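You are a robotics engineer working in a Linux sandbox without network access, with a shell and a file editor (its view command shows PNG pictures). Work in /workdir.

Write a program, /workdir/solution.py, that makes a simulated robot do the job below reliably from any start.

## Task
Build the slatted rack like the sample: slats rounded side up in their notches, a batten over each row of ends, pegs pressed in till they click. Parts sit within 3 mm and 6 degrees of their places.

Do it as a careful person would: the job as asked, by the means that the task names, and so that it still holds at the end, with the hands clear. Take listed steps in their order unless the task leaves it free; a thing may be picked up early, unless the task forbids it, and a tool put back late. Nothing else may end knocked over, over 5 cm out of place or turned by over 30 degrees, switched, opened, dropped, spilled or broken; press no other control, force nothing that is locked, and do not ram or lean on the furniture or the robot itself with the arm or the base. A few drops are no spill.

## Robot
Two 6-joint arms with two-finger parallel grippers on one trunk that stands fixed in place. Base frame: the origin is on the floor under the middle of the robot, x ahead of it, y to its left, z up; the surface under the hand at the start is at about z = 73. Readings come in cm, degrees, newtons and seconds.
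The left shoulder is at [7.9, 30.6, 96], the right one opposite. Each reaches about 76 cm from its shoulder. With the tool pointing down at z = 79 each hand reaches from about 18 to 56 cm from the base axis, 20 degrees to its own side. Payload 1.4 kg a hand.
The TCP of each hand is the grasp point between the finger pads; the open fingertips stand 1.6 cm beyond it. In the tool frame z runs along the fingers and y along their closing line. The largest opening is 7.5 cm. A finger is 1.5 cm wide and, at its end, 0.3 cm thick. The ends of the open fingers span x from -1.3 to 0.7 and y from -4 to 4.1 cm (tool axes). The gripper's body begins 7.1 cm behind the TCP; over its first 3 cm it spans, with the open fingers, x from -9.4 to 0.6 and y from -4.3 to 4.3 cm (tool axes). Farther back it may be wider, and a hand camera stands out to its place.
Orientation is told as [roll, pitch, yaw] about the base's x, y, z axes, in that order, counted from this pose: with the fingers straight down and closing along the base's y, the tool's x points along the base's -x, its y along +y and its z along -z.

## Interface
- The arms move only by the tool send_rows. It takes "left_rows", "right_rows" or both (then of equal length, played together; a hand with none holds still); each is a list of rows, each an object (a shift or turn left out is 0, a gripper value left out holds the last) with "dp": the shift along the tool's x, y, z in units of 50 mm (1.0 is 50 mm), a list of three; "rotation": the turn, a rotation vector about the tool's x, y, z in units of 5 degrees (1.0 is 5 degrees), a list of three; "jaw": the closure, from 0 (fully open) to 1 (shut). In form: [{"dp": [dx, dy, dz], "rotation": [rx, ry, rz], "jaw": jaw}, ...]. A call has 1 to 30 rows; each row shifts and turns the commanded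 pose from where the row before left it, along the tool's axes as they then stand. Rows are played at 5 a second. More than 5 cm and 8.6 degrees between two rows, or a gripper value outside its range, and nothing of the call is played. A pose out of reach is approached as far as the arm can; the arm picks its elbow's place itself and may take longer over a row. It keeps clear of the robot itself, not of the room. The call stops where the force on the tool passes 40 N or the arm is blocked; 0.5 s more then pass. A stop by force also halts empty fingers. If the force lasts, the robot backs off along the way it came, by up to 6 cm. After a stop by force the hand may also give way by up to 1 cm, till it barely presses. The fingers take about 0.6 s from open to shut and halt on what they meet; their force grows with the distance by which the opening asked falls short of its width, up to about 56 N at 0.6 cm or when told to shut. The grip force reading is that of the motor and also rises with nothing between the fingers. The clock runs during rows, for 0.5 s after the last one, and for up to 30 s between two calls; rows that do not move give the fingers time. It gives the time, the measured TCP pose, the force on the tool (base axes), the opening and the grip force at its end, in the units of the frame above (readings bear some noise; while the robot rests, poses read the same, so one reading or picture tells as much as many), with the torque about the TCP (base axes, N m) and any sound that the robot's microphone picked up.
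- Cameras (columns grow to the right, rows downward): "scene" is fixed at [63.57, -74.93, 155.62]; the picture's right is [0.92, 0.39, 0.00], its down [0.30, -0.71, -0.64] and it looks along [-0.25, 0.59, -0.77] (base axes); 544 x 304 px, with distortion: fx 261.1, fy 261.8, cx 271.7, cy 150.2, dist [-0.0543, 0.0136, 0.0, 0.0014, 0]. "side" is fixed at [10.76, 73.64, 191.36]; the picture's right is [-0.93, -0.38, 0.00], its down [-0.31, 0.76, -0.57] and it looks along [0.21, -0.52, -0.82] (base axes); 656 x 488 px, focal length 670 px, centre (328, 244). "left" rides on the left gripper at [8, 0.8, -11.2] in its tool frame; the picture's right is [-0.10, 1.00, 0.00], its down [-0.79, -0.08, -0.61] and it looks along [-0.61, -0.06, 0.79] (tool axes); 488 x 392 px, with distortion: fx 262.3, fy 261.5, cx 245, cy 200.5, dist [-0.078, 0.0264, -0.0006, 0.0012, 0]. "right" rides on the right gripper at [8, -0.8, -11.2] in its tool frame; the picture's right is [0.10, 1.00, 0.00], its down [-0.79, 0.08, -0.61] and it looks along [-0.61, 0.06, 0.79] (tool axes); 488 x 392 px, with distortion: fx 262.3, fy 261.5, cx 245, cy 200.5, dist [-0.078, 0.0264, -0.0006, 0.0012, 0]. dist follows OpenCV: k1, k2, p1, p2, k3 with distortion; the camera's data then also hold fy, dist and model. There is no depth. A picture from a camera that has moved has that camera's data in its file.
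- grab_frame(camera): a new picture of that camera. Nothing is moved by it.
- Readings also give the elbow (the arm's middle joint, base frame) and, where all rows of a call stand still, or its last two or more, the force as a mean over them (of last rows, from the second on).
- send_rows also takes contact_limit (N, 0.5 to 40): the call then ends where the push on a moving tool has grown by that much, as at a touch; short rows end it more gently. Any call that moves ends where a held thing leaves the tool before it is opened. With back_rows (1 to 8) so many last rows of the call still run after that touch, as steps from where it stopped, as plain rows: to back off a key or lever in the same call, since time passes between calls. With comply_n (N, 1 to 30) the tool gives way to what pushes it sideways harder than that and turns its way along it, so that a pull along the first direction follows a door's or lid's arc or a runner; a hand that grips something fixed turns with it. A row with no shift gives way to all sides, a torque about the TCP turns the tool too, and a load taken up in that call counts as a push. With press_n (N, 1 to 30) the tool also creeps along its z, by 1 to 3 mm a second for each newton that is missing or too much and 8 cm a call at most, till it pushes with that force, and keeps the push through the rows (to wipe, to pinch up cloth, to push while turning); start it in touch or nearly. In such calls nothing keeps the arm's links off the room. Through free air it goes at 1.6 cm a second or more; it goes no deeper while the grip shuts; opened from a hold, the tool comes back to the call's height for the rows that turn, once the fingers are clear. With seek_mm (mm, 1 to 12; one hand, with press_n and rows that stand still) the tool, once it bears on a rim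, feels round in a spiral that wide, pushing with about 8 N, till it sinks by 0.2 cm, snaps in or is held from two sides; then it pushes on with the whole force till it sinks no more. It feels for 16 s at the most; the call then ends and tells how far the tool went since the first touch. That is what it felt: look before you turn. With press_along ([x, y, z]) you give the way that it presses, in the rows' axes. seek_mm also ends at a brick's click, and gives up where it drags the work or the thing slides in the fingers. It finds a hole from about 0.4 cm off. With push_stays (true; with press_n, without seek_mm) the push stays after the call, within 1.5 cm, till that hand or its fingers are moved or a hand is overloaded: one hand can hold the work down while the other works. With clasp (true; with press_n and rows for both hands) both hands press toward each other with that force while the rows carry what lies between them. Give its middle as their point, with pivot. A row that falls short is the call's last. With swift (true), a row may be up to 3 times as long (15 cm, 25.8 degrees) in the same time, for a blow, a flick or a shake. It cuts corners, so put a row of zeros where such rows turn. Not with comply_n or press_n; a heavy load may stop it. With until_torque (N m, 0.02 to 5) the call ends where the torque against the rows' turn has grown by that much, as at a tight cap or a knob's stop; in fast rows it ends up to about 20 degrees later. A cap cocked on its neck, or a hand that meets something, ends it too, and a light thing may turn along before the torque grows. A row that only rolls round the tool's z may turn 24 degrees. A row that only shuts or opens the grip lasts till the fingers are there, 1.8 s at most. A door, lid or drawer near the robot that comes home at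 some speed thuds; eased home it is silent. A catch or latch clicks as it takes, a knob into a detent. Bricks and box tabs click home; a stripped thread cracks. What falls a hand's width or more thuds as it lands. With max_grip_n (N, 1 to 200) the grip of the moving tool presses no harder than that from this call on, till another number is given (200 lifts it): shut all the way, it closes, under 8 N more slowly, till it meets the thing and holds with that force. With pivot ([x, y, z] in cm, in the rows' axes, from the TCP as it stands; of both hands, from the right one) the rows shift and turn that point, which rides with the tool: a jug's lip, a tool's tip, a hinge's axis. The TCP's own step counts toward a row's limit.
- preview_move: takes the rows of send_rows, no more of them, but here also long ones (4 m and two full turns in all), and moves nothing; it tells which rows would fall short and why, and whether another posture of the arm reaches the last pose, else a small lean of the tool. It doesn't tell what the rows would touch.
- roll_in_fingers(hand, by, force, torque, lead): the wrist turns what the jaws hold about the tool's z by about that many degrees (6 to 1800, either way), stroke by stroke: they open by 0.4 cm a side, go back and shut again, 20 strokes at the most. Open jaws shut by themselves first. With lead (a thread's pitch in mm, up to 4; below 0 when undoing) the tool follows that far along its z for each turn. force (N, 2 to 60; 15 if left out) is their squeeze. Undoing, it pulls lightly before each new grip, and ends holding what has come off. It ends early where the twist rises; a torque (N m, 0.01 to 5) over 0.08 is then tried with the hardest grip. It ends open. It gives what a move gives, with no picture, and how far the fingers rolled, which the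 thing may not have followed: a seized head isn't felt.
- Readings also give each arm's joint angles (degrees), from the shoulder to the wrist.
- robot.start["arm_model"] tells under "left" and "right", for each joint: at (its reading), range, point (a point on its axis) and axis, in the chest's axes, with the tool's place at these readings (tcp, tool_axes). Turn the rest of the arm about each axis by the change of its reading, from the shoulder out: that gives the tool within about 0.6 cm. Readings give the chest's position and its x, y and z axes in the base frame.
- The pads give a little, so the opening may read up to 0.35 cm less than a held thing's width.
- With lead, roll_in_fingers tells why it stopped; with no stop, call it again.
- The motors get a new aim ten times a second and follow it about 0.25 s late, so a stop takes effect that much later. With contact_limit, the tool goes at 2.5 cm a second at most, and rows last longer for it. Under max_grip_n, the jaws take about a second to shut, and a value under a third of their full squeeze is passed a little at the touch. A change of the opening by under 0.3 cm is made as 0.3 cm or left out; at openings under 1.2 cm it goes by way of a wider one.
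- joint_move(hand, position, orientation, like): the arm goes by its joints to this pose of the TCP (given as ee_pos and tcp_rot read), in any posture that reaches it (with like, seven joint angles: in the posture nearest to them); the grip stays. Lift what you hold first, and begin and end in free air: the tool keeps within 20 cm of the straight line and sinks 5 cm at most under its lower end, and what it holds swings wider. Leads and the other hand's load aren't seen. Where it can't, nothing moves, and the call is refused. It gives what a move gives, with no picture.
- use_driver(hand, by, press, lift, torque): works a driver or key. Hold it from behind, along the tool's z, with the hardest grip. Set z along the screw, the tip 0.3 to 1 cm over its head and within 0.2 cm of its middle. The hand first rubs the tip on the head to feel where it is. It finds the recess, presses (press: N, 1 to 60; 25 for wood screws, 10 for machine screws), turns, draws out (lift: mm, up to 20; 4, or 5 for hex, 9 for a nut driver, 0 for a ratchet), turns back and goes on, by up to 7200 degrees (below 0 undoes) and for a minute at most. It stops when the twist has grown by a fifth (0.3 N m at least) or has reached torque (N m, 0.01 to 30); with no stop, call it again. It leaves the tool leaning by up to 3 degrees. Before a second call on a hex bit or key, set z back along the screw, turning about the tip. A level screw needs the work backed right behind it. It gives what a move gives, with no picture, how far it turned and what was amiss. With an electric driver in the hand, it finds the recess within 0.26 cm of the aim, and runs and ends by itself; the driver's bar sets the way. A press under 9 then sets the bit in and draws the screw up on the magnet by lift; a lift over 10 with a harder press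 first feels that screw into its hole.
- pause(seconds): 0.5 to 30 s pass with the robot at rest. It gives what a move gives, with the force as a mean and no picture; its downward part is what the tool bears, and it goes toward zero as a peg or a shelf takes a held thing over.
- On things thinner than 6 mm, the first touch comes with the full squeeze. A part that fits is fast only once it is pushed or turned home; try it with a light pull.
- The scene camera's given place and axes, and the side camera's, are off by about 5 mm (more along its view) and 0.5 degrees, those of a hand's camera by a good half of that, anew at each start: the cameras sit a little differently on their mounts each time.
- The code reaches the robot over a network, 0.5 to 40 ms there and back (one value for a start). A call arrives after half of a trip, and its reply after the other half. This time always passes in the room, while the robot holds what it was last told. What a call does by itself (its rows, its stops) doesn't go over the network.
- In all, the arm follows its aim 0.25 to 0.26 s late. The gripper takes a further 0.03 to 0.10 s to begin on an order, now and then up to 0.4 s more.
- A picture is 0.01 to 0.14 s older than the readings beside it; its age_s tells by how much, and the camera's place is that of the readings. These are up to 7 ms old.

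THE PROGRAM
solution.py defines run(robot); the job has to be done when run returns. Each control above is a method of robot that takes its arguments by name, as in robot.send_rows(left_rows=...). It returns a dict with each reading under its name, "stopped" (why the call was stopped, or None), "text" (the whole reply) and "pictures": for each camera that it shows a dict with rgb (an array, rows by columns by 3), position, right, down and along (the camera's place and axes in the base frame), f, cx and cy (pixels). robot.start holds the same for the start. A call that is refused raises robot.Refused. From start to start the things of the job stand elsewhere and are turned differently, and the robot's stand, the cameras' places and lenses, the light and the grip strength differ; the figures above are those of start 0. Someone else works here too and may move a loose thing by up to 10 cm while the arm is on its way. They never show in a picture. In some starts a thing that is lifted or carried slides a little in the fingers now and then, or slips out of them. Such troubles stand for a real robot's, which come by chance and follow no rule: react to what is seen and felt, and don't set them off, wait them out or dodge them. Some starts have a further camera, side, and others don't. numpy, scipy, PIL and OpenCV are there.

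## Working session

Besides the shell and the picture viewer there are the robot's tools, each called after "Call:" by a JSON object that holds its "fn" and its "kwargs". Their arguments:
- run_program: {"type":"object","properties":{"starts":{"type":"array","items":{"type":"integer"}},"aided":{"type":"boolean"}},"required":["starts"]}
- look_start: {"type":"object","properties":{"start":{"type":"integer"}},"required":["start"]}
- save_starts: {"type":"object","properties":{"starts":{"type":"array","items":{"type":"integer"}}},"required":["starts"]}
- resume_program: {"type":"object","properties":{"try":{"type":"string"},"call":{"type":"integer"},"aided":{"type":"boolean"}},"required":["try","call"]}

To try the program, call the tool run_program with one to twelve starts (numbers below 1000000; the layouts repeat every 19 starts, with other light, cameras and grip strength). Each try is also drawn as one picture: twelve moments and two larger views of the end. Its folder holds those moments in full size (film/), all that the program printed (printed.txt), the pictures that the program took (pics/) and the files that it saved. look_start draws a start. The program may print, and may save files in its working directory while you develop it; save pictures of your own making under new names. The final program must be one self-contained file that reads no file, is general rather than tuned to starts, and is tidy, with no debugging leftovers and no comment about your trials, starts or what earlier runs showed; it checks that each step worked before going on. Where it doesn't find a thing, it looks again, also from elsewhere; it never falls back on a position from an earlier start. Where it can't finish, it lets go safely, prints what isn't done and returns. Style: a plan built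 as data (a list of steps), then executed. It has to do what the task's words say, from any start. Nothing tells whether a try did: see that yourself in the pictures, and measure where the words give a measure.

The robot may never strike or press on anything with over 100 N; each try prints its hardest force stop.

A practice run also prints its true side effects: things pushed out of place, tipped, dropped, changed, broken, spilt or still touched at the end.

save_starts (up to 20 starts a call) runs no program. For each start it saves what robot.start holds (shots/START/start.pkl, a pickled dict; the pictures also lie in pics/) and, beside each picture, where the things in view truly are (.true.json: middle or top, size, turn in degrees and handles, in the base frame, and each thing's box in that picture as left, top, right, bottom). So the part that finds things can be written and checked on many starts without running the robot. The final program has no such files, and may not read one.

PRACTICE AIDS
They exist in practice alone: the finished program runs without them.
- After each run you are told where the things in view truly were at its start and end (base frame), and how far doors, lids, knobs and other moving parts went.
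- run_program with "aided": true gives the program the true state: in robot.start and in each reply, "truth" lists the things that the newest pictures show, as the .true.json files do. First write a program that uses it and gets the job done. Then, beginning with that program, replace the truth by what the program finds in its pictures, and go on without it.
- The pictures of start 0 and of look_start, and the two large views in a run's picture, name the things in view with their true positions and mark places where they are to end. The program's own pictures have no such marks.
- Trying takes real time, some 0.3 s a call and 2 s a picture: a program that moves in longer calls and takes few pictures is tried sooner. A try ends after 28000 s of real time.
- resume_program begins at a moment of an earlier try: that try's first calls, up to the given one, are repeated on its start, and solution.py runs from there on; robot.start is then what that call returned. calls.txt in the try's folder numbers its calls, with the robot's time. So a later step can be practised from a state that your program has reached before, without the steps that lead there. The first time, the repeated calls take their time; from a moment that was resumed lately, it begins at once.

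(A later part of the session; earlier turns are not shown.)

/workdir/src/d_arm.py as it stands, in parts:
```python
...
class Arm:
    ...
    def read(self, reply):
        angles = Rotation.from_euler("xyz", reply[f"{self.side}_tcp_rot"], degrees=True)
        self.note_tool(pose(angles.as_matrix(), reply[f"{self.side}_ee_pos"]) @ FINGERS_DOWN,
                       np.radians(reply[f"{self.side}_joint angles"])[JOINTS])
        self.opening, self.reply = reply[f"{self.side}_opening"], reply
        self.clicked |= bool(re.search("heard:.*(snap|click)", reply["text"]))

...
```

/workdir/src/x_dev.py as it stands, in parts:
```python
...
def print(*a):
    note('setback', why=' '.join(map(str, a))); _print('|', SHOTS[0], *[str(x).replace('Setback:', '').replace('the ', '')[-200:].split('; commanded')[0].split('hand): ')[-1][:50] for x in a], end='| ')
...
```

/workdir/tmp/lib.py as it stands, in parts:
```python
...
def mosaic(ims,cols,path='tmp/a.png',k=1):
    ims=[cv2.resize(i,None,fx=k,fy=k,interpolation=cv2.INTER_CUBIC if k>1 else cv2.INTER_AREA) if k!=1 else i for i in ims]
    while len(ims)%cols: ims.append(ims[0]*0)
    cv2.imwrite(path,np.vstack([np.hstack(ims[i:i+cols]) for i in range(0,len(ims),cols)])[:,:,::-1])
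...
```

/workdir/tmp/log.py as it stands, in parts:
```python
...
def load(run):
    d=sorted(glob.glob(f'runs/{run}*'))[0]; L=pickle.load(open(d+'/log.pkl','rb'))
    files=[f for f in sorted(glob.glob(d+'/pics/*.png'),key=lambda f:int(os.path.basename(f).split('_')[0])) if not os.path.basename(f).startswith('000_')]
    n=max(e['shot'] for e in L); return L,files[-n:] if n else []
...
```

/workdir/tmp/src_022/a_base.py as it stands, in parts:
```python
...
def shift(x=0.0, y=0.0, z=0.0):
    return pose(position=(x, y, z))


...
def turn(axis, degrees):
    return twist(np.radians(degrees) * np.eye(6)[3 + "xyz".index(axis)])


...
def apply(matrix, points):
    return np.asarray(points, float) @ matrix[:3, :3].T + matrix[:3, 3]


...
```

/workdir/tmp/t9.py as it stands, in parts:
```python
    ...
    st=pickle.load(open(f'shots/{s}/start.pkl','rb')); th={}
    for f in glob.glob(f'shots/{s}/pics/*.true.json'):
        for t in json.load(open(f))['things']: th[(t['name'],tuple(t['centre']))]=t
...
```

```bash
cd /workdir && cat src/f_steps.py
```

```text
# ---------------------------------------------------------------- taking and putting down

HOVER, SPARE, TIPS = 4.5, 1.3, np.array([(0, 0, 1.6), (3, 0, 1.6), (0, 3, 1.6)])

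FINGER_ENDS = box((-1.1, 0.6), [0], [1.6])


class Grip:
    """A way to take a thing off the table: how far along it, from which end and how leant."""

    def __init__(self, along, flip, lean, height, cost):
        self.along, self.flip, self.lean, self.height, self.cost = along, flip, lean, height, cost

    def tool(self, thing):
        tool = hand_pose((0, 0, 0), heading(thing.pose) + self.flip, self.lean)
        lowest = apply(tool, ONE_FINGER.corners)[:, 2].min()
        pad = apply(thing.pose @ turn("z", self.flip), (self.along, 0, 0))
        tool[:3, 3] = pad - apply(tool, (-0.2, 0, 0.9))
        tool[2, 3] = pad[2] + self.height - lowest
        return tool


SLAT_GRIPS = [Grip(along, flip, lean, 0.1, abs(along + 4) + abs(lean - 22) / 5)
              for along in (-4, -5, -7.5) for flip in (0, 180) for lean in (12, 22, 32, 42, 50)]
GRIPS = {"green slat": SLAT_GRIPS, "pale slat": SLAT_GRIPS,
         "batten": [Grip(-10.5, flip, lean, 0.2, abs(lean - 20) / 10)
                    for flip in (0, 180) for lean in (10, 20, 30, 40)],
         "peg": [Grip(0.45 if flip else -0.45, flip, lean, -0.85, abs(lean + 39) / 10 if flip else 2 + abs(lean) / 10)
                 for flip in (0, 180) for lean in (-39, -30, -10, 10, 30)]}


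def above(where, height=HOVER):
    return shift(z=height) @ where


def cheapest(options):
    """The option with the least cost (its first entry), or None if none is possible."""
    return min((option for option in options if option[0] < np.inf), key=lambda o: o[0], default=None)


def strain(arm, room, tool, opening):
    """How awkward a pose is for an arm; infinite if the arm cannot get there."""
    q = arm.joints_for(tool)
    if q is None:
        return np.inf
    body = room.clearance(apply(tool, HAND_BODY))
    fingers = room.clearance(apply(tool, finger_points(opening)), table=False)
    if body < 0.4 or fingers < 0.1 or arm.joints_for(above(tool)) is None:
        return np.inf
    return max(0, 10 - arm.slack(q)) + 2 * max(0, 1 - body) + 4 * max(0, 0.4 - fingers)


def takes(room, thing, ways):
    """Those of the ways (cost, arm, grip) in which a thing can be taken, with their whole cost."""
    for cost, arm, grip in ways:
        cost += strain(arm, room, grip.tool(thing), WIDTH[thing.kind] + SPARE)
        if cost < np.inf:
            yield cost, arm, grip


def see_loose(bench, arm, thing, slip):
    """Looks at a loose thing and notes where it lies."""
    sight = arm.look()
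    seen = fit([sight], thing, bench.things([thing]), lying_doubt(thing.kind, slip), 20 if slip > 0.3 else 7)
    if seen.score < 0.4:
        raise Setback(f"the {thing.kind} is not where it was")
    thing.pose = seen.pose
    return sight


def rest_peg(peg, sight, floor):
    """Corrects what one sight tells badly, a peg's tilt and distance, by how it rests on a floor."""
    seen = -np.degrees(np.arcsin(peg.pose[2, 0]))
    tilt = min(PEG_RESTS, key=lambda rest: abs(rest - seen))
    height = floor - apply(turn("y", tilt), peg.shape.corners)[:, 2].min()
    ray = peg.centre - sight.pose[:3, 3]
    note("tilt", tilt=seen, dz=height - peg.centre[2], at=peg.centre)
    peg.pose = shift(*ray / ray[2] * (height - peg.centre[2])) @ peg.pose @ turn("y", tilt - seen)


def pick(bench, arm, thing, grip):
    width = WIDTH[thing.kind]
    travel(bench, arm, above(grip.tool(thing)), width + SPARE)
    see_loose(bench, arm, thing, 0.7)
    arm.move([above(grip.tool(thing), 2.4)], EASY)
    sight = see_loose(bench, arm, thing, 0.3)
    arm.settle(above(grip.tool(thing), 0.5), TIPS, 0.2)
    arm.move([above(grip.tool(thing), -0.7 * (thing.kind == "peg"))], touching=True)
    if thing.kind == "peg":
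        rest_peg(thing, sight, apply(arm.tool, FINGER_ENDS)[:, 2].min())
    arm.grip(0)
    if not width - 0.5 < arm.opening < width + 0.2:
        arm.grip(width + SPARE)
        raise Setback(f"the fingers missed the {thing.kind}")
    bench.loose.remove(thing)
    held = inverse(arm.tool) @ thing.pose
    held[1] = 0, np.sign(held[1, 1]), 0, 0
    arm.load, arm.hold = Thing(thing.kind, pose(squared_up(held[:3, :3]), held[:3, 3])), grip
    arm.move([above(arm.tool, 1), above(arm.tool)], 0.3)
    see_load(bench, arm, arm.look(), settled=False)


def see_load(bench, arm, sight, settled=True):
    """Notes how the load lies in the fingers, seeking farther if it seems to have slid.

    Tells whether it was seen.
    """
    held, others = Thing(arm.load.kind, sight.tool @ arm.load.pose), bench.things()
    tilt = 0.7 if held.kind == "peg" else 3
    seen = fit([sight], held, others, (0.1, 0.03, 0.1, 0.3, 0.5, 0.1), 4) if settled else held
    if seen.score < 0.6:
        slid = fit([sight], held, others, (0.3, 0.1, 0.3, 1, tilt, 0.7), 10)
        seen = slid if slid.score > seen.score + 0.1 else seen
    if held.kind == "peg":
        camera = sight.pose[:3, 3]
        seen.pose[:3, 3] = camera + (seen.centre - camera) * norm(held.centre - camera) / norm(seen.centre - camera)
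    if seen.score > 0.2:
        arm.load.pose = inverse(sight.tool) @ seen.pose
    return seen.score > 0.2


def let_go(arm, spare=SPARE):
    """Opens the fingers and lifts them clear; gives the load as it then lies."""
    thing = Thing(arm.load.kind, arm.tool @ arm.load.pose)
    arm.load = None
    arm.grip(WIDTH[thing.kind] + spare)
    arm.move([above(arm.tool, 1.8), above(arm.tool)], 0.3, touching=True)
    return thing


def put_down(bench, arm, spot):
    tool = arm.hold.tool(spot)
    depth = bench.table - apply(tool @ arm.load.pose, arm.load.shape.corners)[:, 2].min()
    travel(bench, arm, above(tool, HOVER + max(depth, 0)))
    arm.move([above(tool, max(depth, 0) + 0.6)], 0.3)
    arm.move([above(tool, max(depth - 0.1, 0))], touching=True)
    bench.loose.append(let_go(arm))


def free_spots(bench, room, kind, near):
    """A thing of this kind laid in turn at each free spot of the table, the nearest first."""
    spots = floor_grid(WORK_AREA, 4, 1).reshape(-1, 3)
    spots = spots[(spots @ bench.outline.T).max(1) < -3, :2]
    for (x, y), yaw in itertools.product(sorted(spots, key=lambda spot: norm(spot - near[:2])),
                                         range(0, 360 if kind == "peg" else 180, 30)):
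        thing = bench.lying(kind, x, y, yaw)
        points = apply(thing.pose, thing.shape.points[::4])
        on_table = (np.c_[points[:, :2], np.ones(len(points))] @ bench.outline.T).max() < 0
        in_frame = (abs(apply(inverse(bench.frame.pose), thing.centre)[:2]) < FRAME_HALF).all()
        if on_table and not in_frame and room.clearance(points, table=False) > 2.5:
            yield thing


def lay_handier(bench, thing, wanted):
    """Lays a thing so that one of the wanted ways takes it, or else between the two arms."""
    room = Room(bench, [thing])
    ways = list(takes(room, thing, [(grip.cost, arm, grip) for grip in GRIPS[thing.kind] for arm in bench.arms]))
    ways = sorted(ways, key=lambda way: way[0])[:6]
    front = apply(bench.frame.pose, (-FRAME_HALF[0] - 5, 0, 0))
    options = []
    for number, spot in enumerate(free_spots(bench, room, thing.kind, front)):
        then = cheapest(takes(room, spot, wanted))
        first = cheapest(takes(room, spot, ways)) if then or not options else None
        if first:
            options.append((first[0] + (then[0] if then else 100), *first[1:], spot))
        if len(options) > 6 or number > 500:
            break
    if not options:
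        raise Setback(f"the {thing.kind} is out of reach")
    _, arm, grip, spot = cheapest(options)
    note("relay", side=arm.side, costs=[round(o[0], 1) for o in options], lean=grip.lean, flip=grip.flip, to=spot.centre, yaw=heading(spot.pose), number=number)
    pick(bench, arm, thing, grip)
    put_down(bench, arm, spot)


def best_seat(bench, arm, room, seats, load):
    """The seat (of the pairs of cost and pose) to which an arm best brings a load."""
    return cheapest((cost + strain(arm, room, bench.frame.pose @ seat @ inverse(load.pose), WIDTH[load.kind]), seat)
                    for cost, seat in seats)


def fetch(bench, kind, seats):
    """Takes a part so that one of the seats is in reach, laying it handier first if need be."""
    for _ in range(4):
        options, wanted = [], {}
        parts = sorted((thing for thing in bench.loose if thing.kind == kind), key=lambda t: t.centre[1])
        for rank, thing in enumerate(parts):
            room, wanted[thing] = Room(bench, [thing]), []
            for grip, arm in itertools.product(GRIPS[kind], bench.arms):
                seat = best_seat(bench, arm, room, seats, Thing(kind, inverse(grip.tool(thing)) @ thing.pose))
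                wanted[thing] += [(grip.cost + seat[0], arm, grip)] if seat else []
            way = cheapest(takes(room, thing, wanted[thing]))
            if way:
                note("fetch", side=way[1].side, cost=way[0], along=way[2].along, lean=way[2].lean)
                pick(bench, way[1], thing, way[2])
                seat = best_seat(bench, way[1], Room(bench), seats, way[1].load)
                if not seat:
                    raise Setback(f"the {kind} lies badly in the fingers")
                return way[1], seat[1]
        if not parts or not wanted[parts[-1]]:
            raise Setback(f"no {kind} can be brought to its place")
        lay_handier(bench, parts[-1], sorted(wanted[parts[-1]], key=lambda way: way[0])[:4])
    raise Setback(f"no {kind} lies handy")


# ---------------------------------------------------------------- working by eye

def see_frame(bench, sight, moved=None):
    """Fits the frame, together with the battens on it unless they have just been moved."""
    riding = [place for place in BATTEN_PLACES if place is not moved]
    seen = fit_frame(bench, sight, bench.frame.pose, (0.5, 0.5, 0.4, 1.2, 1.2, 1.2), 10, riding)
    if seen.score < 0.25:
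        raise Setback("the frame is not where it was")
    bench.frame.pose = seen.pose


def watch(bench, arm):
    """Looks at the frame and the load together; gives the load's pose in the frame's axes."""
    sight = arm.look()
    see_frame(bench, sight)
    if not see_load(bench, arm, sight):
        raise Setback(f"the {arm.load.kind} is not to be seen in the fingers")
    return inverse(bench.frame.pose) @ sight.tool @ arm.load.pose


def holding_at(bench, arm, where):
    """The tool's pose when its load is at a pose in the frame's axes."""
    return bench.frame.pose @ where @ inverse(arm.load.pose)


def steer(bench, arm, where, points, tolerance):
    """Brings these points of the load to where they belong, by eye."""
    for _ in range(3):
        now = watch(bench, arm)
        note("steer", miss=apply(now, points) - apply(where, points))
        if within(tolerance, now, where, points):
            return
        arm.settle(holding_at(bench, arm, where), apply(arm.load.pose, points), 0.8 * np.array(tolerance))


# ---------------------------------------------------------------- the slats

SLAT_ENDS, NOTCH_DEPTH = box((-SLAT_HALF, SLAT_HALF), [0], [0]), FRAME_TOP - NOTCH_FLOOR


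def seat_slat(bench, place):
    """Dips the near end into its notch, draws it against the wall and lowers the far end."""
    arm, seat = fetch(bench, place.kind, [(0, above(place.pose, 0.4) @ turn("z", flip)) for flip in (0, 180)])

    def slat(ahead, near, far):
        slope = turn("y", np.degrees((near - far) / (2 * SLAT_HALF)))
        return shift(ahead, 0, (near + far) / 2) @ place.pose @ slope @ pose(seat[:3, :3])

    start = slat(0.4, NOTCH_DEPTH + 0.4, NOTCH_DEPTH + 1.5)
    travel(bench, arm, holding_at(bench, arm, above(start, 1.5)))
    for _ in range(5):
        steer(bench, arm, start, SLAT_ENDS, (0.35, 0.15, 0.3))
        way = (slat(0.4, 0.5, NOTCH_DEPTH + 0.4), slat(-0.5, 0.5, NOTCH_DEPTH + 0.4),
               slat(-0.5, 0.35, 0), slat(0, 0.15, 0.1))
        arm.move([holding_at(bench, arm, where) for where in way], touching=True)
        miss = apply(watch(bench, arm), SLAT_ENDS) - apply(slat(0, 0, 0), SLAT_ENDS)
        note("peck", miss=miss)
        if miss[:, 2].max() < NOTCH_DEPTH - 0.4:
            break
        arm.move([holding_at(bench, arm, where) for where in (way[0], start)], touching=True)
    else:
        raise Setback("the slat does not go into its notches")
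    let_go(arm, 0.5)
    bench.built[place] = place.pose
    sight = arm.look()
    see_frame(bench, sight)
    seen = see_built(bench, [sight], place, (0.2, 0.2, 0.3, 3, 2, 1), 10)
    note("seated", miss=apply(bench.built[place], SLAT_ENDS) - apply(place.pose, SLAT_ENDS))
    if not seen or not within((0.8, 0.5, 0.7), bench.built[place], place.pose, SLAT_ENDS):
        del bench.built[place]
        raise Setback(f"the {place.name} does not lie in its notches")


# ---------------------------------------------------------------- the battens

BATTEN_HOLES = box((-HOLE_Y, HOLE_Y), [0], [0])
FINGERTIP = Shape(finger_solids(0, FINGER[:2]), (1, 1, 1), gap=0.1)
VANTAGES = [((-7, 0, 16), -15, 3), ((-9, 3, 16), -20, 8), ((-12, 8, 15), -25, 15), ((-16, 10, 13), -25, 25)]
PUSH_Y = 11.6                    # between the two outermost slats


def batten_holes(bench, place):
    """Where the right and the left hole of a batten are, in the frame's axes."""
    holes = apply(bench.built[place], BATTEN_HOLES)
    return holes[holes[:, 1].argsort()]


def move_holes(bench, place, holes):
    """Notes that a batten has been moved so that its holes are about here."""
    along = holes[1] - holes[0]
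    bench.built[place] = shift(*holes.mean(0)) @ turn("z", np.degrees(np.arctan2(along[1], along[0])))


def survey_batten(bench, arm, place, slip):
    """Notes how a batten lies, from where the camera has the whole frame in view."""
    bench.level_frame()
    vantages = [bench.frame.pose @ sided(arm, *vantage) for vantage in VANTAGES]
    travel(bench, arm, min(vantages, key=lambda tool: arm.joints_for(tool) is None))
    sight = arm.look()
    for doubt, reach in ((slip, 20 if slip > 0.3 else 7), (0.1, 3)):
        see_frame(bench, sight, place)
        if not see_built(bench, [sight], place, (doubt, doubt, 0.02, 0.1, 0.05, 3 * doubt), reach):
            raise Setback(f"the {place.name} is not where it was")
    note("batten", miss=batten_holes(bench, place) - apply(place.pose, BATTEN_HOLES))


def touching_pose(point, way, yaw, lean):
    """The tool's pose when its shut fingertips, going this way, meet a point of a batten's side."""
    tool = hand_pose((0, 0, 0), yaw, lean)
    tips = apply(tool, FINGERTIP.corners[FINGERTIP.corners[:, 2] > 1])
    tip = tips[tips @ way > (tips @ way).max() - 0.2].mean(0)
    points = apply(tool, FINGERTIP.points) - tip
    overhang = (points[points[:, 2] < BATTEN_TOP / 2] @ way).max()
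    return shift(*point - tip - overhang * way) @ tool


def next_push(bench, place):
    """The point, direction and length of the push that a batten needs most, in the frame's axes."""
    holes = batten_holes(bench, place) + (0, 0, BATTEN_TOP / 2)
    lack = apply(place.pose, BATTEN_HOLES) - holes
    along = (holes[1] - holes[0]) / (2 * HOLE_Y)
    end = abs(lack[:, 0]).argmax()
    if abs(lack[end, 0]) < min(0.5, abs(lack[0, 1])):
        way = along * np.sign(lack[0, 1])
        return holes.mean(0) - BATTEN_HALF * way, way, abs(lack[0, 1])
    way = np.array([along[1], -along[0], 0]) * np.sign(lack[end, 0])
    side = holes[end] - way * WIDTH["batten"] / 2
    point = side + along * (np.sign(side[1]) * PUSH_Y - side[1]) / along[1]
    length = min(abs(lack[end, 0]), abs(lack[1 - end, 0]) + 2.5)
    return point, np.array([np.sign(way[0]), 0, 0]), length * (HOLE_Y + PUSH_Y) / (2 * HOLE_Y)


def push_batten(bench, place):
    room, (point, way, length) = Room(bench, [place]), next_push(bench, place)

    def stroke(yaw, lean):
        touch = touching_pose(point, way, yaw, lean)
        return [bench.frame.pose @ shift(*way * distance) @ touch for distance in (-0.7, length)]

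    best = cheapest((sum(strain(arm, room, tool, 0) for tool in stroke(yaw, lean)) + abs(yaw) / 20 + lean / 20,
                     arm, yaw, lean)
                    for arm in bench.arms for yaw in (-30, -15, 0, 15, 30) for lean in (8, 20, 30, 40, 50))
    if not best:
        raise Setback(f"the {place.name} is out of reach")
    _, arm, yaw, lean = best
    note("push", side=arm.side, cost=best[0], yaw=yaw, lean=lean, point=point, way=way, length=length)
    travel(bench, arm, above(stroke(yaw, lean)[0], 2.5), 0)
    see_frame(bench, arm.look())
    start, end = stroke(yaw, lean)
    arm.settle(start, TIPS[:1], 0.15)
    arm.move([blend(start, end, 1 - 0.05 / (length + 0.7))])
    holes = batten_holes(bench, place)
    shares = np.ones(2) if abs(way[1]) > 0.5 else (holes[:, 1] * point[1] > 0) * 2 * HOLE_Y / (HOLE_Y + PUSH_Y)
    move_holes(bench, place, holes + shares[:, None] * length * way)
    back = blend(end, start, 0.7 / (length + 0.7))
    arm.move([back, above(back, 2.5)], 0.3)
    survey_batten(bench, arm, place, 0.5)


def is_over_holes(bench, place, tolerance=0.6):
    if place not in bench.built:
        return False
    return abs(batten_holes(bench, place) - apply(place.pose, BATTEN_HOLES)).max() < tolerance


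def lay_batten(bench, place):
    """Lays a batten across the frame as near to its place as the hand reaches, and pushes it home."""
    if place not in bench.built:
        shorts = np.arange(0, 13, 1.5) if place.pose[0, 3] > 0 else [0]
        arm, seat = fetch(bench, "batten", [(short / 2, shift(-short, 0, 0.1) @ place.pose @ turn("z", flip))
                                            for short in shorts for flip in (0, 180)])
        travel(bench, arm, holding_at(bench, arm, above(seat, 2.5)))
        steer(bench, arm, above(seat, 0.4), BATTEN_HOLES, (0.2, 0.2, 0.4))
        arm.move([holding_at(bench, arm, above(seat, -0.2))], touching=True)
        let_go(arm)
        bench.built[place] = above(seat, -0.1)
        survey_batten(bench, arm, place, 0.3)
    for pushes in range(24):
        if is_over_holes(bench, place, 0.3 if pushes < 14 else 0.45):
            return
        push_batten(bench, place)
    raise Setback(f"the {place.name} does not come over its holes")


# ---------------------------------------------------------------- the pegs

PEG_POINT = np.array([(PEG_TIP, 0, 0)])
DECK = FRAME_TOP + BATTEN_TOP


FEELING = [(0, 0), (0, 0)] + [(0.25 * np.cos(angle), 0.25 * np.sin(angle)) for angle in np.arange(5) * 2.5]
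ENTERED, HOME = BATTEN_TOP + 0.5, PEG_TIP - PEG_HEAD            # depths of a peg's tip
FORCES, GIVE = (2, 4, 6, 9, 12, 15, 18, 21, 24, 27, 30, 33), 0.033     # N; cm per N


def bear_down(arm, enough):
    """Pushes straight down harder and harder till it is enough, and eases off again."""
    most = arm.strength(arm.q)
    for force in np.minimum(FORCES, most):
        arm.push(force)
        if enough(force) or force == most:
            break
    for share in (0.5, 0):
        arm.push(share * force)


def tip_depth(bench, arm):
    """How far below the top of the battens the tip of a held peg is."""
    tip = apply(inverse(bench.frame.pose) @ arm.tool @ arm.load.pose, PEG_POINT)[0]
    note("tip", at=np.r_[abs(tip[:2]) - (HOLE_X, HOLE_Y), tip[2] - DECK], F=arm.reply[arm.side + "_ft_force"])
    return DECK - tip[2]


def set_peg(bench, place):
    """Leads a peg's tip into the batten's hole, feels for the frame's hole and pushes it in."""
    batten, = place.rests_on
    survey_batten(bench, bench.arms[0], batten, 0.4)
    arm, seat = fetch(bench, "peg", [(0, above(place.pose, 0.25) @ turn("x", angle)) for angle in range(0, 360, 15)])
    note("seat", strength=arm.strength(arm.joints_for(holding_at(bench, arm, seat))), flip=arm.hold.flip, yaw=heading(holding_at(bench, arm, seat) @ FINGERS_DOWN), q=np.degrees(arm.joints_for(holding_at(bench, arm, seat))))
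    socket, end = place.pose[:2, 3], int(place.pose[1, 3] > 0)
    ahead = (seat @ inverse(arm.load.pose))[:2, 2]

    def peg(spot, depth):
        return pose(seat[:3, :3], (*spot, DECK + PEG_TIP - depth))

    def bring(spot, *depths):
        arm.move([holding_at(bench, arm, peg(spot, depths[0]))], touching=True)
        arm.settle(holding_at(bench, arm, peg(spot, depths[0])), apply(arm.load.pose, PEG_POINT), (0.15, 0.15, 0.3))
        arm.move([holding_at(bench, arm, peg(spot, depths[1]))], touching=True)

    def finds_hole(hole):
        for error in np.outer((0, 0.35, -0.35), ahead / norm(ahead)):
            bring(hole + error, -0.6, 0.95)
            if tip_depth(bench, arm) > 0.45:
                return finds_socket(socket + 0.8 * error)
            arm.move([above(arm.tool, 0.9)], touching=True)

    def finds_socket(middle):
        holes = batten_holes(bench, batten)
        holes[end, :2] = socket
        move_holes(bench, batten, holes)
        for number, offset in enumerate(FEELING):
            def enough(force):
                depth = tip_depth(bench, arm) - GIVE * force
                return arm.clicked or depth > HOME - 0.2 or (force > 12 + 2 * number and depth < ENTERED - 0.15)

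            bring(middle + offset, 0.7, 1.4)
            bear_down(arm, enough)
            if tip_depth(bench, arm) > ENTERED:
                return True

    arm.clicked = False
    for _ in range(3):
        hole = batten_holes(bench, batten)[end, :2]
        travel(bench, arm, holding_at(bench, arm, peg(hole, -2.5)))
        steer(bench, arm, peg(hole, -0.6), PEG_POINT, (0.15, 0.15, 0.25))
        if finds_hole(hole):
            break
        arm.move([above(arm.tool, 1), above(arm.tool, 2.5)], touching=True)
        survey_batten(bench, arm, batten, 0.5)
    else:
        raise Setback("the peg does not go into its hole")
    note("home", clicked=arm.clicked, error=apply(inverse(arm.load.pose) @ inverse(arm.tool) @ bench.frame.pose, (*socket, DECK - HOME))[0:3] - PEG_POINT[0], tool=(inverse(arm.tool) @ bench.frame.pose)[:3, :3] @ (np.r_[socket, DECK - HOME] - apply(inverse(bench.frame.pose) @ arm.tool @ arm.load.pose, PEG_POINT)[0]))
    if arm.clicked:
        bench.clicked.add(place)
    bench.built[place] = peg(socket, HOME if arm.clicked else tip_depth(bench, arm))
    let_go(arm)
    see_peg(bench, arm, place)


def see_peg(bench, arm, place):
    """Looks at a peg in its hole; gives how far its head stands off the batten."""
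    sight = arm.look()
    see_frame(bench, sight)
    see_built(bench, [sight], place, (0.2, 0.1, 0.1, 1, 1, 1), 7)
    note("peg", miss=bench.built[place][:3, 3] - place.pose[:3, 3])
    return bench.built[place][2, 3] - place.pose[2, 3]


def press_peg(bench, place):
    """Presses on a peg's head with shut fingers, harder and harder till it clicks."""
    room = Room(bench, [place])

    def pressing(yaw, lean):
        head = apply(bench.built[place], (-PEG_HEAD, 0, 0))
        return bench.frame.pose @ hand_pose(head, yaw, lean) @ shift(-0.45, 0, -1.6)

    best = cheapest((strain(arm, room, above(pressing(yaw, lean), -0.8), 0) + abs(lean - 10) / 5 + abs(yaw) / 60, arm, yaw, lean)
                    for arm in bench.arms for yaw in range(-45, 46, 15) for lean in (10, 16, 22, 28, 35, 42))
    if not best:
        raise Setback(f"the {place.name} is out of reach")
    _, arm, yaw, lean = best
    note("press", strength=arm.strength(arm.joints_for(pressing(yaw, lean))), side=arm.side, cost=best[0], yaw=yaw, lean=lean)
    travel(bench, arm, above(pressing(yaw, lean), 2.5), 0)
    see_peg(bench, arm, place)
    arm.settle(above(pressing(yaw, lean), 0.4), TIPS[:1], (0.15, 0.15, 0.3))
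    arm.move([above(pressing(yaw, lean), -0.3)], touching=True)
    arm.clicked = False

    def enough(force):
        note("pushed", force=force, at=apply(inverse(bench.frame.pose) @ arm.tool, (0.45, 0, 1.6)) - place.pose[:3, 3], F=arm.reply[arm.side + "_ft_force"], c=arm.clicked)
        return arm.clicked

    bear_down(arm, enough)
    arm.move([above(arm.tool, 1), above(pressing(yaw, lean), 2.5)], 0.3, touching=True)
    if see_peg(bench, arm, place) > 0.3 or not arm.clicked:
        raise Setback(f"the {place.name} did not click")
    bench.clicked.add(place)
```

```bash
cd /workdir && cat src/g_plan.py src/x_dev.py; cat tmp/mk.py tmp/log.py tmp/ed.py
```

```text
# ---------------------------------------------------------------- the plan

def is_stuck(bench, arm):
    """Whether a held peg may be in one of the frame's holes."""
    tip = abs(apply(inverse(bench.frame.pose) @ arm.tool @ arm.load.pose, PEG_POINT)[0])
    return norm(tip[:2] - (HOLE_X, HOLE_Y)) < 1.5 and tip[2] < FRAME_TOP - 0.2


def lay_aside(bench, arm):
    """Puts what an arm holds on the nearest free spot of the table."""
    room = Room(bench)
    for spot in free_spots(bench, room, arm.load.kind, arm.tool[:3, 3]):
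        if any(takes(room, spot, [(0, arm, arm.hold)])):
            return put_down(bench, arm, spot)
    raise Setback(f"no free spot for the {arm.load.kind}")


def clear_hands(bench):
    """Lays down whatever is held and parks both arms."""
    for arm in bench.arms:
        if arm.load and arm.load.kind == "peg" and is_stuck(bench, arm):
            arm.load = None
            arm.grip(WIDTH["peg"] + SPARE)
        if arm.aim is None:
            arm.back_off(bench.table + 14)
        if arm.load and arm.opening < WIDTH[arm.load.kind] - 0.5:
            arm.load = None
        if arm.tool[2, 3] < bench.table + 9:
            arm.move([above(arm.tool, 3)], 0.3, touching=True)
        if arm.load:
            lay_aside(bench, arm)
    for arm in bench.arms:
        if bench.clutter is not None:
            travel(bench, arm, parked(arm))
        else:
            arm.go_by_joints(parked(arm))


def is_in(bench, place):
    return place in bench.built


def has_clicked(bench, place):
    return place in bench.clicked


# Each step is an action, its place, and the test of whether it is done.
PLAN = ([(seat_slat, place, is_in) for place in SLAT_PLACES]
        + [(lay_batten, place, is_over_holes) for place in BATTEN_PLACES]
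        + [(action, place, test) for place in PEG_PLACES
           for action, test in ((set_peg, is_in), (press_peg, has_clicked))])
ROUNDS = 8


def steps_left(bench):
    return ((action, place) for action, place, is_done in PLAN if not is_done(bench, place))


def run(robot):
    """Takes stock and works through the steps that are left, till a look finds them all done."""
    bench = Bench(robot)
    for _ in range(ROUNDS):
        try:
            clear_hands(bench)
            take_stock(bench)
            if not any(steps_left(bench)):
                break
            for action, place in steps_left(bench):
                action(bench, place)
                bench.level_frame()
        except (Setback, robot.Refused) as setback:
            print("Setback:", setback)
    clear_hands(bench)
    undone = [f"{action.__name__} ({place.name})" for action, place in steps_left(bench)]
    print("Not done: " + ", ".join(undone) if undone else "The rack is built.")
import pickle, time, traceback
LOG, SHOTS = [], [0]
def note(tag, **kw):
    LOG.append(dict(tag=tag, shot=SHOTS[0], **kw))
def dump():
    pickle.dump(LOG, open('log.pkl', 'wb'))
_look, _fit, _send, _reach = Arm.look, fit, Arm.send, Arm.reach
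def look(self):
    s = _look(self); SHOTS[0] += 1; s.number = SHOTS[0]
    note('look', real=time.time(), side=self.side, q=s.q, drive=s.drive, opening=s.opening, truth=self.reply.get('truth'))
    return s
def fit(views, thing, others, doubt, reach, riders=()):
    v = views[0]; seen = _fit(views, thing, others, doubt, reach, riders)
    note('fit', number=v.number, side=v.arm.side, view=v.pose, mount=v.arm.errors.mount(), opening=v.opening, kind=thing.kind, guess=thing.pose, pose=seen.pose,
         score=seen.score, certainty=seen.certainty, others=[(o.kind, o.pose) for o in others], doubt=doubt, reach=reach, riders=[(o.kind, o.pose) for o in riders])
    return seen
def send(self, rows, **options):
    try: _send(self, rows, **options)
    finally:
        r = self.reply; text = [l for l in r['text'].split('\n') if not l.startswith(('left', 'right', 'chest', 'clock'))]
        note('send', side=self.side, rows=len(rows), clock=r['clock'], q=self.q, aim=self.aim, tool=self.tool, opening=self.opening, force=r[self.side + '_ft_force'], text=text, truth=r.get('truth'))
def reach(self, goals, pace, opening=None, touching=False):
    q0 = self.q; _reach(self, goals, pace, opening, touching)
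    note('reach', side=self.side, q0=q0, goal=goals[-1], q=self.q, drive=self.drive, lead=self.lead.copy(), pace=pace, touching=touching, miss=self.tool[:3, 3] - self.errors.tool(goals[-1])[:3, 3])
Arm.look, Arm.send, Arm.reach = look, send, reach
CALLS, STATE = [0], None
class Counting:
    def __init__(self, robot): self.robot, self.start, self.Refused = robot, robot.start, robot.Refused
    def __getattr__(self, name):
        def call(**kw):
            CALLS[0] += 1; return getattr(self.robot, name)(**kw)
        return call
def state_of(b):
    return dict(call=CALLS[0], arms=[(a.errors.values, a.lead.copy(), a.drive) for a in b.arms], frame=b.frame.pose, built={p.name: w for p, w in b.built.items()}, loose=[(t.kind, t.pose) for t in b.loose], table=b.table, outline=b.outline, clicked=[p.name for p in b.clicked])
_Bench, _stock, _run, _print = Bench, take_stock, run, print
def Bench(robot):
    b = _Bench(robot)
    if STATE:
        named = {p.name: p for p in PLACES}
        for a, (values, lead, drive) in zip(b.arms, STATE['arms']): a.errors.values, a.lead, a.drive = values, lead, drive
        b.frame, b.built = Thing('frame', STATE['frame']), {named[n]: w for n, w in STATE['built'].items()}
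        b.clicked = {named[n] for n in STATE.get('clicked', [])}
        b.loose, b.table, b.outline, b.clutter = [Thing(*t) for t in STATE['loose']], STATE['table'], STATE['outline'], np.full((1, 1), np.inf)
    return b
def take_stock(bench):
    _stock(bench)
    note('stock', table=bench.table, clutter=bench.clutter, things=[(t.kind, t.pose) for t in bench.things()], errors=[a.errors.values for a in bench.arms])
    _print(f'[stock {SHOTS[0]}: {len(bench.loose)}+{len(bench.built)}]', end=' ')
def logged(step):
    def call(bench, *what):
        note('place', name=step.__name__ + ' ' + what[0].name, state=state_of(bench)); step(bench, *what); pass
    call.__name__ = step.__name__; return call
PLAN = [(logged(step), *what) for step, *what in PLAN]
def print(*a):
    note('setback', why=' '.join(map(str, a))); _print('|', SHOTS[0], *[str(x).replace('Setback:', '').replace('the ', '')[-200:].split('; commanded')[0].split('hand): ')[-1][:50] for x in a], end='| ')
def run(robot):
    note('start', start=robot.start); CALLS[0] = STATE['call'] if STATE else 0
    try: _run(Counting(robot))
    except Exception: _print(traceback.format_exc()[-900:])
    finally: dump()
"""python tmp/mk.py [RUN 'step name' [nth]] [extra.py]: builds the dev solution.py"""
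import sys,glob,pickle
args=[a for a in sys.argv[1:] if not a.endswith('.py')]
s=''.join(open(f).read() for f in sorted(glob.glob('/workdir/src/[a-x]_*.py')))
if args:
    d=sorted(glob.glob(f'/workdir/runs/{args[0]}*'))[0]; L=pickle.load(open(d+'/log.pkl','rb'))
    st=[e for e in L if e['tag']=='place' and e['name'].startswith(args[1])][int(args[2]) if len(args)>2 else 0]['state']
    s+=f"STATE = pickle.loads({pickle.dumps(st)!r})\n"; print('resume',d.split('/')[-1],'call',st['call'])
s+=''.join(open(a).read() for a in sys.argv[1:] if a.endswith('.py'))
compile(s,'solution.py','exec'); open('/workdir/solution.py','w').write(s)
"""python tmp/log.py RUN list FROM TO [tags] | show N N N ... [k=2 crop=..]"""
exec(open('/workdir/tmp/lib.py').read())
def note(*a,**k): pass
def load(run):
    d=sorted(glob.glob(f'runs/{run}*'))[0]; L=pickle.load(open(d+'/log.pkl','rb'))
    files=[f for f in sorted(glob.glob(d+'/pics/*.png'),key=lambda f:int(os.path.basename(f).split('_')[0])) if not os.path.basename(f).startswith('000_')]
    n=max(e['shot'] for e in L); return L,files[-n:] if n else []
def picture(f):
    j=json.load(open(f[:-4]+'.json')); j['rgb']=cv2.imread(f)[:,:,::-1].copy(); return j
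def view_of(e,files):
    v=View(picture(files[e['number']-1]),e['view']); Mi=inverse(e['mount'])
    if e['kind']!='fingertips': v.hidden=v.cover([apply(Mi,s) for s in finger_solids(e['opening'],FINGER)+[PALM]])
    return v
def d6(a,b): return untwist(inverse(a)@b)*[1,1,1,57.3,57.3,57.3]
def line(e):
    t=e['tag']
    if t=='fit': return f"fit {e['kind']} {e['score']:.2f} d{d6(e['guess'],e['pose'])} at {e['pose'][:3,3]}"
    if t=='send': return f"send {e['side']} {e['rows']} t{e['clock']} {e['tool'][:3,3]} o{e['opening']} F{e['force']} {e['text'] or ''}"
    if t=='reach': return f"reach {e['side']} miss{e['miss']} want{np.degrees(e['goal']-e['q0'])} lack{np.degrees(e['goal']-e['q'])} {'touch' if e['touching'] else ''}"
    if t in('look','start','stock'): return t
    return t+' '+' '.join(f"{k}={np.round(v,2).tolist() if isinstance(v,(np.ndarray,float)) else v}" for k,v in e.items() if k not in('tag','shot','grip','truth','state'))
if __name__=='__main__':
    L,files=load(sys.argv[1])
    if sys.argv[2]=='list':
        for e in L:
            if int(sys.argv[3])<=e['shot']<=int(sys.argv[4]) and (e['tag'] in sys.argv[5:] or (len(sys.argv)<6 and e['tag']!='look')): print(e['shot'],line(e))
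    else:
        opt=dict(k=1,crop=None,cols=3); ims=[]
        for a in sys.argv[3:]:
            if '=' in a: opt[a.split('=')[0]]=eval(a.split('=')[1])
        for a in sys.argv[3:]:
            if '=' in a: continue
            es=[e for e in L if e['tag']=='fit' and e['number']==int(a)]; last={}
            for e in es: last[e['kind']]=e
            if not es:
                im=cv2.resize(picture(files[int(a)-1])['rgb'],None,fx=opt['k'],fy=opt['k'],interpolation=cv2.INTER_CUBIC); c=opt['crop']; k=opt['k']
                ims.append(im[c[1]*k:c[3]*k,c[0]*k:c[2]*k] if c else im); continue
            v=view_of(es[0],files); things=[Thing(e['kind'],e['pose']) for e in last.values()]
            things+=[Thing(k,e['pose']@inverse(e['guess'])@p) for e in last.values() for k,p in e.get('riders',[]) if not any(k==t.kind and norm(p[:3,3]-t.centre)<1.5 for t in things)]
            others=[Thing(k,p) for k,p in es[-1]['others'] if not any(k==t.kind and norm(p[:3,3]-t.centre)<1.5 for t in things)]
            im=draw(v,things,others,opt['k'],opt['crop'],True).copy(); cv2.putText(im,a,(5,20),0,.6,(255,255,255),2); ims.append(im)
        mosaic(ims,min(opt['cols'],len(ims)))
def edit(p,*pairs):
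    p='/workdir/src/'+p+'.py'; s=open(p).read()
    for a,b in pairs:
        assert s.count(a)>=1,(p,a[:60]); s=s.replace(a,b)
    open(p,'w').write(s)
def between(p,a,b,new):
    p='/workdir/src/'+p+'.py'; s=open(p).read(); i=s.index(a); j=s.index(b,i) if b else len(s); open(p,'w').write(s[:i]+new+s[j:])
```

```bash
cd /workdir && ls runs/027_start2 && for i in 1 2 3 4 5 6 7 8 9 10 11 12; do echo "== $i"; cat runs/027_start$i/printed.txt | cut -c1-700; echo; done 2>&1 | head -80
```

```text
calls.txt
film
film.png
log.pkl
pics
printed.txt
solution.py
== 1
[stock 16: 15+0] | 122  peg is not where it was| [stock 130: 4+11] | 148  arm was blocked| [stock 156: 2+13] | 157  arm was blocked (hand on something outside)| [stock 165: 2+13] | 166  arm was blocked (hand on something outside)| [stock 174: 2+13] | 175  arm was blocked (hand on something outside)| [stock 183: 2+13] | 184  arm was blocked (hand on something outside)| [stock 192: 2+13] | 193  arm was blocked (hand on something outside)| [stock 201: 2+13] | 202  arm was blocked (hand on something outside)| | 202 Not done: press_peg (far left peg), set_peg (near | 

== 2
| 16  left camera sees too little of frame| [stock 40: 14+0] | 41  green slat is not where it was| [stock 57: 14+0] | 108  no pale slat can be brought to its place| [stock 124: 7+7] | 124  no pale slat can be brought to its place| [stock 140: 7+7] | 140  no pale slat can be brought to its place| [stock 156: 7+7] | 156  no pale slat can be brought to its place| [stock 172: 7+7] | 172  no pale slat can be brought to its place| [stock 188: 7+7] | 188  no pale slat can be brought to its place| | 188 g (far right peg), press_peg (far right peg), set_| 

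== 3
[stock 16: 15+0] | 45  green slat is not where it was| [stock 53: 11+4] | 123  peg lies badly in fingers| | 123  right arm does not reach| | 123  right arm does not reach| | 123  right arm does not reach| | 123  right arm does not reach| | 123  right arm does not reach| | 123  right arm does not reach| Traceback (most recent call last):
  File "solution.py", line 1727, in run
    try: _run(Counting(robot))
         ~~~~^^^^^^^^^^^^^^^^^
  File "solution.py", line 1667, in run
    clear_hands(bench)
    ~~~~~~~~~~~^^^^^^^
  File "solution.py", line 1623, in clear_hands
    arm.move([above(arm.tool, 3)], 0.3, touching=True)
    ~~~~~~~~^^^^^^^^^^^^^^^^^^^^^^^^^^^^^^^^^^^^^^^^^^
  File "solution.py", line 682, in move
    raise Setback(f"the {self.side} arm does not reach")
<run_path>.Setback: the right arm does not reach


== 4
[stock 15: 15+0] | 23  pale slat is not where it was| [stock 31: 14+1] | 52  pale slat is not to be seen in fingers| [stock 60: 12+3] | 115  frame is not where it was| [stock 123: 5+10] | 127  frame is not where it was| [stock 135: 5+10] | 139  frame is not where it was| [stock 147: 5+10] | 159  right arm is held back| [stock 167: 4+11] | 169  right arm does not reach| [stock 177: 3+12] | 179  far right peg did not click| | 179 Not done: press_peg (far right peg), set_peg (far | 

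== 5
[stock 16: 15+0] | 18  held thing left tool| [stock 34: 14+0] | 74  pale slat is not where it was| [stock 82: 10+5] | 159  arm was blocked| [stock 167: 2+13] | 177  peg is out of reach| [stock 185: 1+14] | 186  peg is out of reach| [stock 202: 0+14] | 203  no peg can be brought to its place| [stock 211: 1+14] | 212  peg is out of reach| [stock 220: 1+14] | 221  peg is out of reach| | 221 Not done: set_peg (near left peg), press_peg (near| 

== 6
[stock 24: 11+0] | 37  pale slat is not to be seen in fingers| | 37  no free spot for pale slat| | 37  left arm does not reach| | 37  left arm does not reach| | 37  left arm does not reach| | 37  left arm does not reach| | 37  left arm does not reach| | 37  left arm does not reach| Traceback (most recent call last):
  File "solution.py", line 1727, in run
    try: _run(Counting(robot))
         ~~~~^^^^^^^^^^^^^^^^^
  File "solution.py", line 1667, in run
    clear_hands(bench)
    ~~~~~~~~~~~^^^^^^^
  File "solution.py", line 1623, in clear_hands
    arm.move([above(arm.tool, 3)], 0.3, touching=True)
    ~~~~~~~~^^^^^^^^^^^^^^^^^^^^^^^^^^^^^^^^^^^^^^^^^^
  File "solution.py", line 682, in move
    raise Setback(f"the {self.side} arm does not reach")
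<run_path>.Setback: the left arm does not reach


== 7
[stock 24: 14+0] | 75  no pale slat can be brought to its place| [stock 91: 7+7] | 91  no pale slat can be brought to its place| [stock 107: 7+7] | 107  no pale slat can be brought to its place| [stock 115: 8+7] | 115  pale slat is out of reach| [stock 123: 8+7] | 123  pale slat is out of reach| [stock 131: 8+7] | 131  pale slat is out of reach| [stock 139: 8+7] | 139  pale slat is out of reach| [stock 147: 8+7] | 147  pale slat is out of reach| | 147 g (far right peg), press_peg (far right peg), set_| 

== 8
| 16  left camera sees too little of frame| [stock 32: 15+0] | 123  right arm stopped: out of reach| [stock 131: 3+12] | 132  right arm stopped: out of reach| [stock 140: 2+13] | 142  far left peg did not click| [stock 150: 2+13] | 152  far left peg did not click| [stock 160: 2+13] | 162  far left peg did not click| [stock 170: 2+13] | 172  far left peg did not click| [stock 180: 2+13] | 182  far left peg did not click| | 182 Not done: press_peg (far left peg), set_peg (near | 

== 9
[stock 16: 15+0] | 31  pale slat is not where it was| [stock 39: 13+2] | 69  pale slat is not where it was| [stock 77: 9+6] | 78  pale slat is not where it was| [stock 86: 9+6] | 88  pale slat is not where it was| [stock 96: 9+6] | 97  pale slat is not where it was| [stock 105: 9+6] | 106  pale slat is not where it was| [stock 114: 9+6] | 115  pale slat is not where it was| [stock 123: 9+6] | 125  pale slat is not where it was| | 125 g (far right peg), press_peg (far right peg), set_| 

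== 10
[stock 16: 15+0] | 74  left arm stopped: out of reach| [stock 82: 7+8] | 83  left arm stopped: out of reach| [stock 91: 7+8] | 91  left arm stopped: out of reach| [stock 99: 7+8] | 99  left arm stopped: out of reach| [stock 107: 7+8] | 108  left arm stopped: out of reach| [stock 116: 7+8] | 116  left arm stopped: out of reach| [stock 124: 7+8] | 125  left arm stopped: out of reach| [stock 133: 7+8] | 133  left arm stopped: out of reach| | 133 g (far right peg), press_peg (far right peg), set_| 

== 11
[stock 16: 15+0] | 68  pale slat is out of reach| [stock 76: 8+7] | 76  pale slat is out of reach| [stock 84: 8+7] | 84  pale slat is out of reach| [stock 92: 8+7] | 92  pale slat is out of reach| [stock 100: 8+7] | 100  pale slat is out of reach| [stock 108: 8+7] | 108  pale slat is out of reach| [stock 116: 8+7] | 116  pale slat is out of reach| [stock 124: 8+7] | 124  pale slat is out of reach| | 124 g (far right peg), press_peg (far right peg), set_| 

== 12
[stock 24: 14+0] | 76  no pale slat can be brought to its place| [stock 92: 7+7] | 92  no pale slat can be brought to its place| [stock 108: 7+7] | 108  no pale slat can be brought to its place| [stock 124: 7+7] | 124  no pale slat can be brought to its place| [stock 140: 7+7] | 140  no pale slat can be brought to its place| [stock 156: 7+7] | 156  no pale slat can be brought to its place| [stock 172: 7+7] | 172  no pale slat can be brought to its place| [stock 188: 7+7] | 188  no pale slat can be brought to its place| | 188 g (far right peg), press_peg (far right peg), set_| 
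```

```bash
cd /workdir && ls shots/2 shots/2/pics && python - <<'E'
import json,glob
f=glob.glob('shots/2/pics/*scene.true.json')[0]
d=json.load(open(f)); print(json.dumps(d)[:1800])
E
cat tmp/lib.py
```

```text
shots/2:
pics
start.pkl

shots/2/pics:
000_left.json
000_left.png
000_left.true.json
000_right.json
000_right.png
000_right.true.json
000_scene.json
000_scene.png
000_scene.true.json
000_side.json
000_side.png
000_side.true.json
{"time_s": 0.0, "things": [{"name": "notched rack frame", "centre": [51.5, 0.0, 74.5], "size": [35.2, 20.0, 3.0], "yaw": -90.0, "tilt": 0, "foot_top_z": [73.0, 76.0], "box": [262, 116, 331, 190]}, {"name": "wide green slat", "centre": [50.9, 26.4, 73.6], "size": [2.0, 18.6, 1.2], "yaw": -90.0, "tilt": 0, "foot_top_z": [73.0, 74.2], "box": [278, 108, 302, 114]}, {"name": "narrow pale slat", "centre": [56.3, 41.0, 73.6], "size": [1.3, 18.6, 1.2], "yaw": -95.0, "tilt": 0, "foot_top_z": [73.0, 74.2], "box": [270, 91, 307, 95]}, {"name": "narrow pale slat", "centre": [52.3, 36.2, 73.6], "size": [1.3, 18.6, 1.2], "yaw": -89.0, "tilt": 0, "foot_top_z": [73.0, 74.2], "box": [269, 96, 301, 101]}, {"name": "narrow pale slat", "centre": [54.2, 31.2, 73.6], "size": [1.3, 18.6, 1.2], "yaw": -83.0, "tilt": 0, "foot_top_z": [73.0, 74.2], "box": [278, 100, 307, 108]}, {"name": "wide green slat", "centre": [52.5, -31.7, 73.6], "size": [2.0, 18.6, 1.2], "yaw": -89.0, "tilt": 0, "foot_top_z": [73.0, 74.2], "box": [284, 215, 345, 229]}, {"name": "narrow pale slat", "centre": [51.8, 21.0, 73.6], "size": [1.3, 18.6, 1.2], "yaw": -97.0, "tilt": 0, "foot_top_z": [73.0, 74.2], "box": [279, 116, 307, 119]}, {"name": "narrow pale slat", "centre": [63.1, -20.5, 73.6], "size": [1.3, 18.6, 1.2], "yaw": -92.0, "tilt": 0, "foot_top_z": [73.0, 74.2], "box": [310, 186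, 365, 194]}, {"name": "narrow pale slat", "centre": [53.7, -27.7, 73.6], "size": [1.3, 18.6, 1.2], "yaw": -92.0, "tilt": 0, "foot_top_z": [73.0, 74.2], "box": [286, 206, 345, 216]}, {"name": "wide green slat", "centre": [55.7, -35.6, 73.6], "size": [2.0, 18.6, 1.2], "yaw": -90.0, "tilt": 0, "foot_top_z": [73.0, 74.2], "box": [296, 225, 359, 239]}, {"name": "dark batten", "centre": [27.9, -17.3, 73.5], "size": [35.2, 2.4, 1.1], "yaw": 93.0,
import sys,pickle,glob,json,time,os
os.chdir('/workdir')
for f in sorted(glob.glob('src/[a-w]_*.py')): exec(compile(open(f).read(),f,'exec'))
np.set_printoptions(precision=2,suppress=True,linewidth=170)
def mosaic(ims,cols,path='tmp/a.png',k=1):
    ims=[cv2.resize(i,None,fx=k,fy=k,interpolation=cv2.INTER_CUBIC if k>1 else cv2.INTER_AREA) if k!=1 else i for i in ims]
    while len(ims)%cols: ims.append(ims[0]*0)
    cv2.imwrite(path,np.vstack([np.hstack(ims[i:i+cols]) for i in range(0,len(ims),cols)])[:,:,::-1])
def draw(view,things,others=(),k=2,crop=None,mask=False):
    im=cv2.resize(np.clip(view.image-4,0,255).astype(np.uint8),None,fx=k,fy=k,interpolation=cv2.INTER_CUBIC)
    if mask:
        cs,_=cv2.findContours(cv2.resize(view.hidden,None,fx=k,fy=k,interpolation=0),cv2.RETR_LIST,cv2.CHAIN_APPROX_SIMPLE); cv2.drawContours(im,cs,-1,(0,200,255),1)
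    for t in things:
        idx,steps,sides=expected_edges(view,t,list(others)+list(things))
        if not len(idx): continue
        px,ac,_=image_edges(view,t,idx); off=find_edges(view,t,px,ac,steps,sides,2)
        for p,o in zip(px,off):
            x,y=((p+.5)*k-.5).round().astype(int); im[max(y-(k>1),0):y+1,max(x-(k>1),0):x+1]=(0,0,255) if abs(o)<0.9 else (255,0,0)
    if crop: im=im[crop[1]*k:crop[3]*k,crop[0]*k:crop[2]*k]
    return im
def true_things(tr):
    out=[]
    for t in tr:
        n=t['name']; x,y,z=t['centre']
        if 'frame' in n: out.append(Thing('frame',shift(x,y,z-1.5)@turn('z',(t['yaw']+180)%180-90)))
        elif 'slat' in n: out.append(Thing('green slat' if 'green' in n else 'pale slat',shift(x,y,z-.6)@turn('z',(t['yaw']+180)%180-90)))
        elif 'batten' in n: out.append(Thing('batten',shift(x,y,z-.5)@turn('z',t['yaw'])))
        else: out.append(Thing('peg',shift(x,y,z)@turn('z',t['yaw'])))
    return out
```

```bash
cd /workdir && cat > tmp/lay.py <<'E'
exec(open('/workdir/tmp/lib.py').read())
ims=[]
for s in range(19):
    tr={}
    for f in glob.glob(f'shots/{s}/pics/*.true.json'):
        for t in json.load(open(f))['things']: tr[(t['name'],tuple(t['centre']))]=t
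    im=np.full((300,520,3),255,np.uint8); k=3.6
    P=lambda p:(int(260-p[1]*k),int(320-p[0]*k))
    for y in (-30.6,30.6): cv2.circle(im,P((7.9,y)),int(62*k),(220,220,220),1)
    for t in tr.values():
        a,b=t['size'][:2]; c=apply(shift(*t['centre'])@turn('z',t['yaw']),[(-a/2,-b/2,0),(a/2,-b/2,0),(a/2,b/2,0),(-a/2,b/2,0)])
        col=(0,160,0) if 'green' in t['name'] else (200,170,0) if 'pale' in t['name'] else (255,0,0) if 'peg' in t['name'] else (100,50,0) if 'batten' in t['name'] else (0,0,0) if 'frame' in t['name'] else (0,0,255)
        cv2.polylines(im,[np.array([P(p) for p in c])],True,col,1)
    cv2.putText(im,str(s),(5,20),0,.7,(0,0,0),2); cv2.rectangle(im,(0,0),(519,299),(0,0,0),1); ims.append(im)
    if s==2: print(set(t['name'] for t in tr.values()))
mosaic(ims,4)
E
python tmp/lay.py
```

```text
{'wide green slat', 'dark batten', 'wooden peg', 'notched rack frame', 'narrow pale slat'}
```

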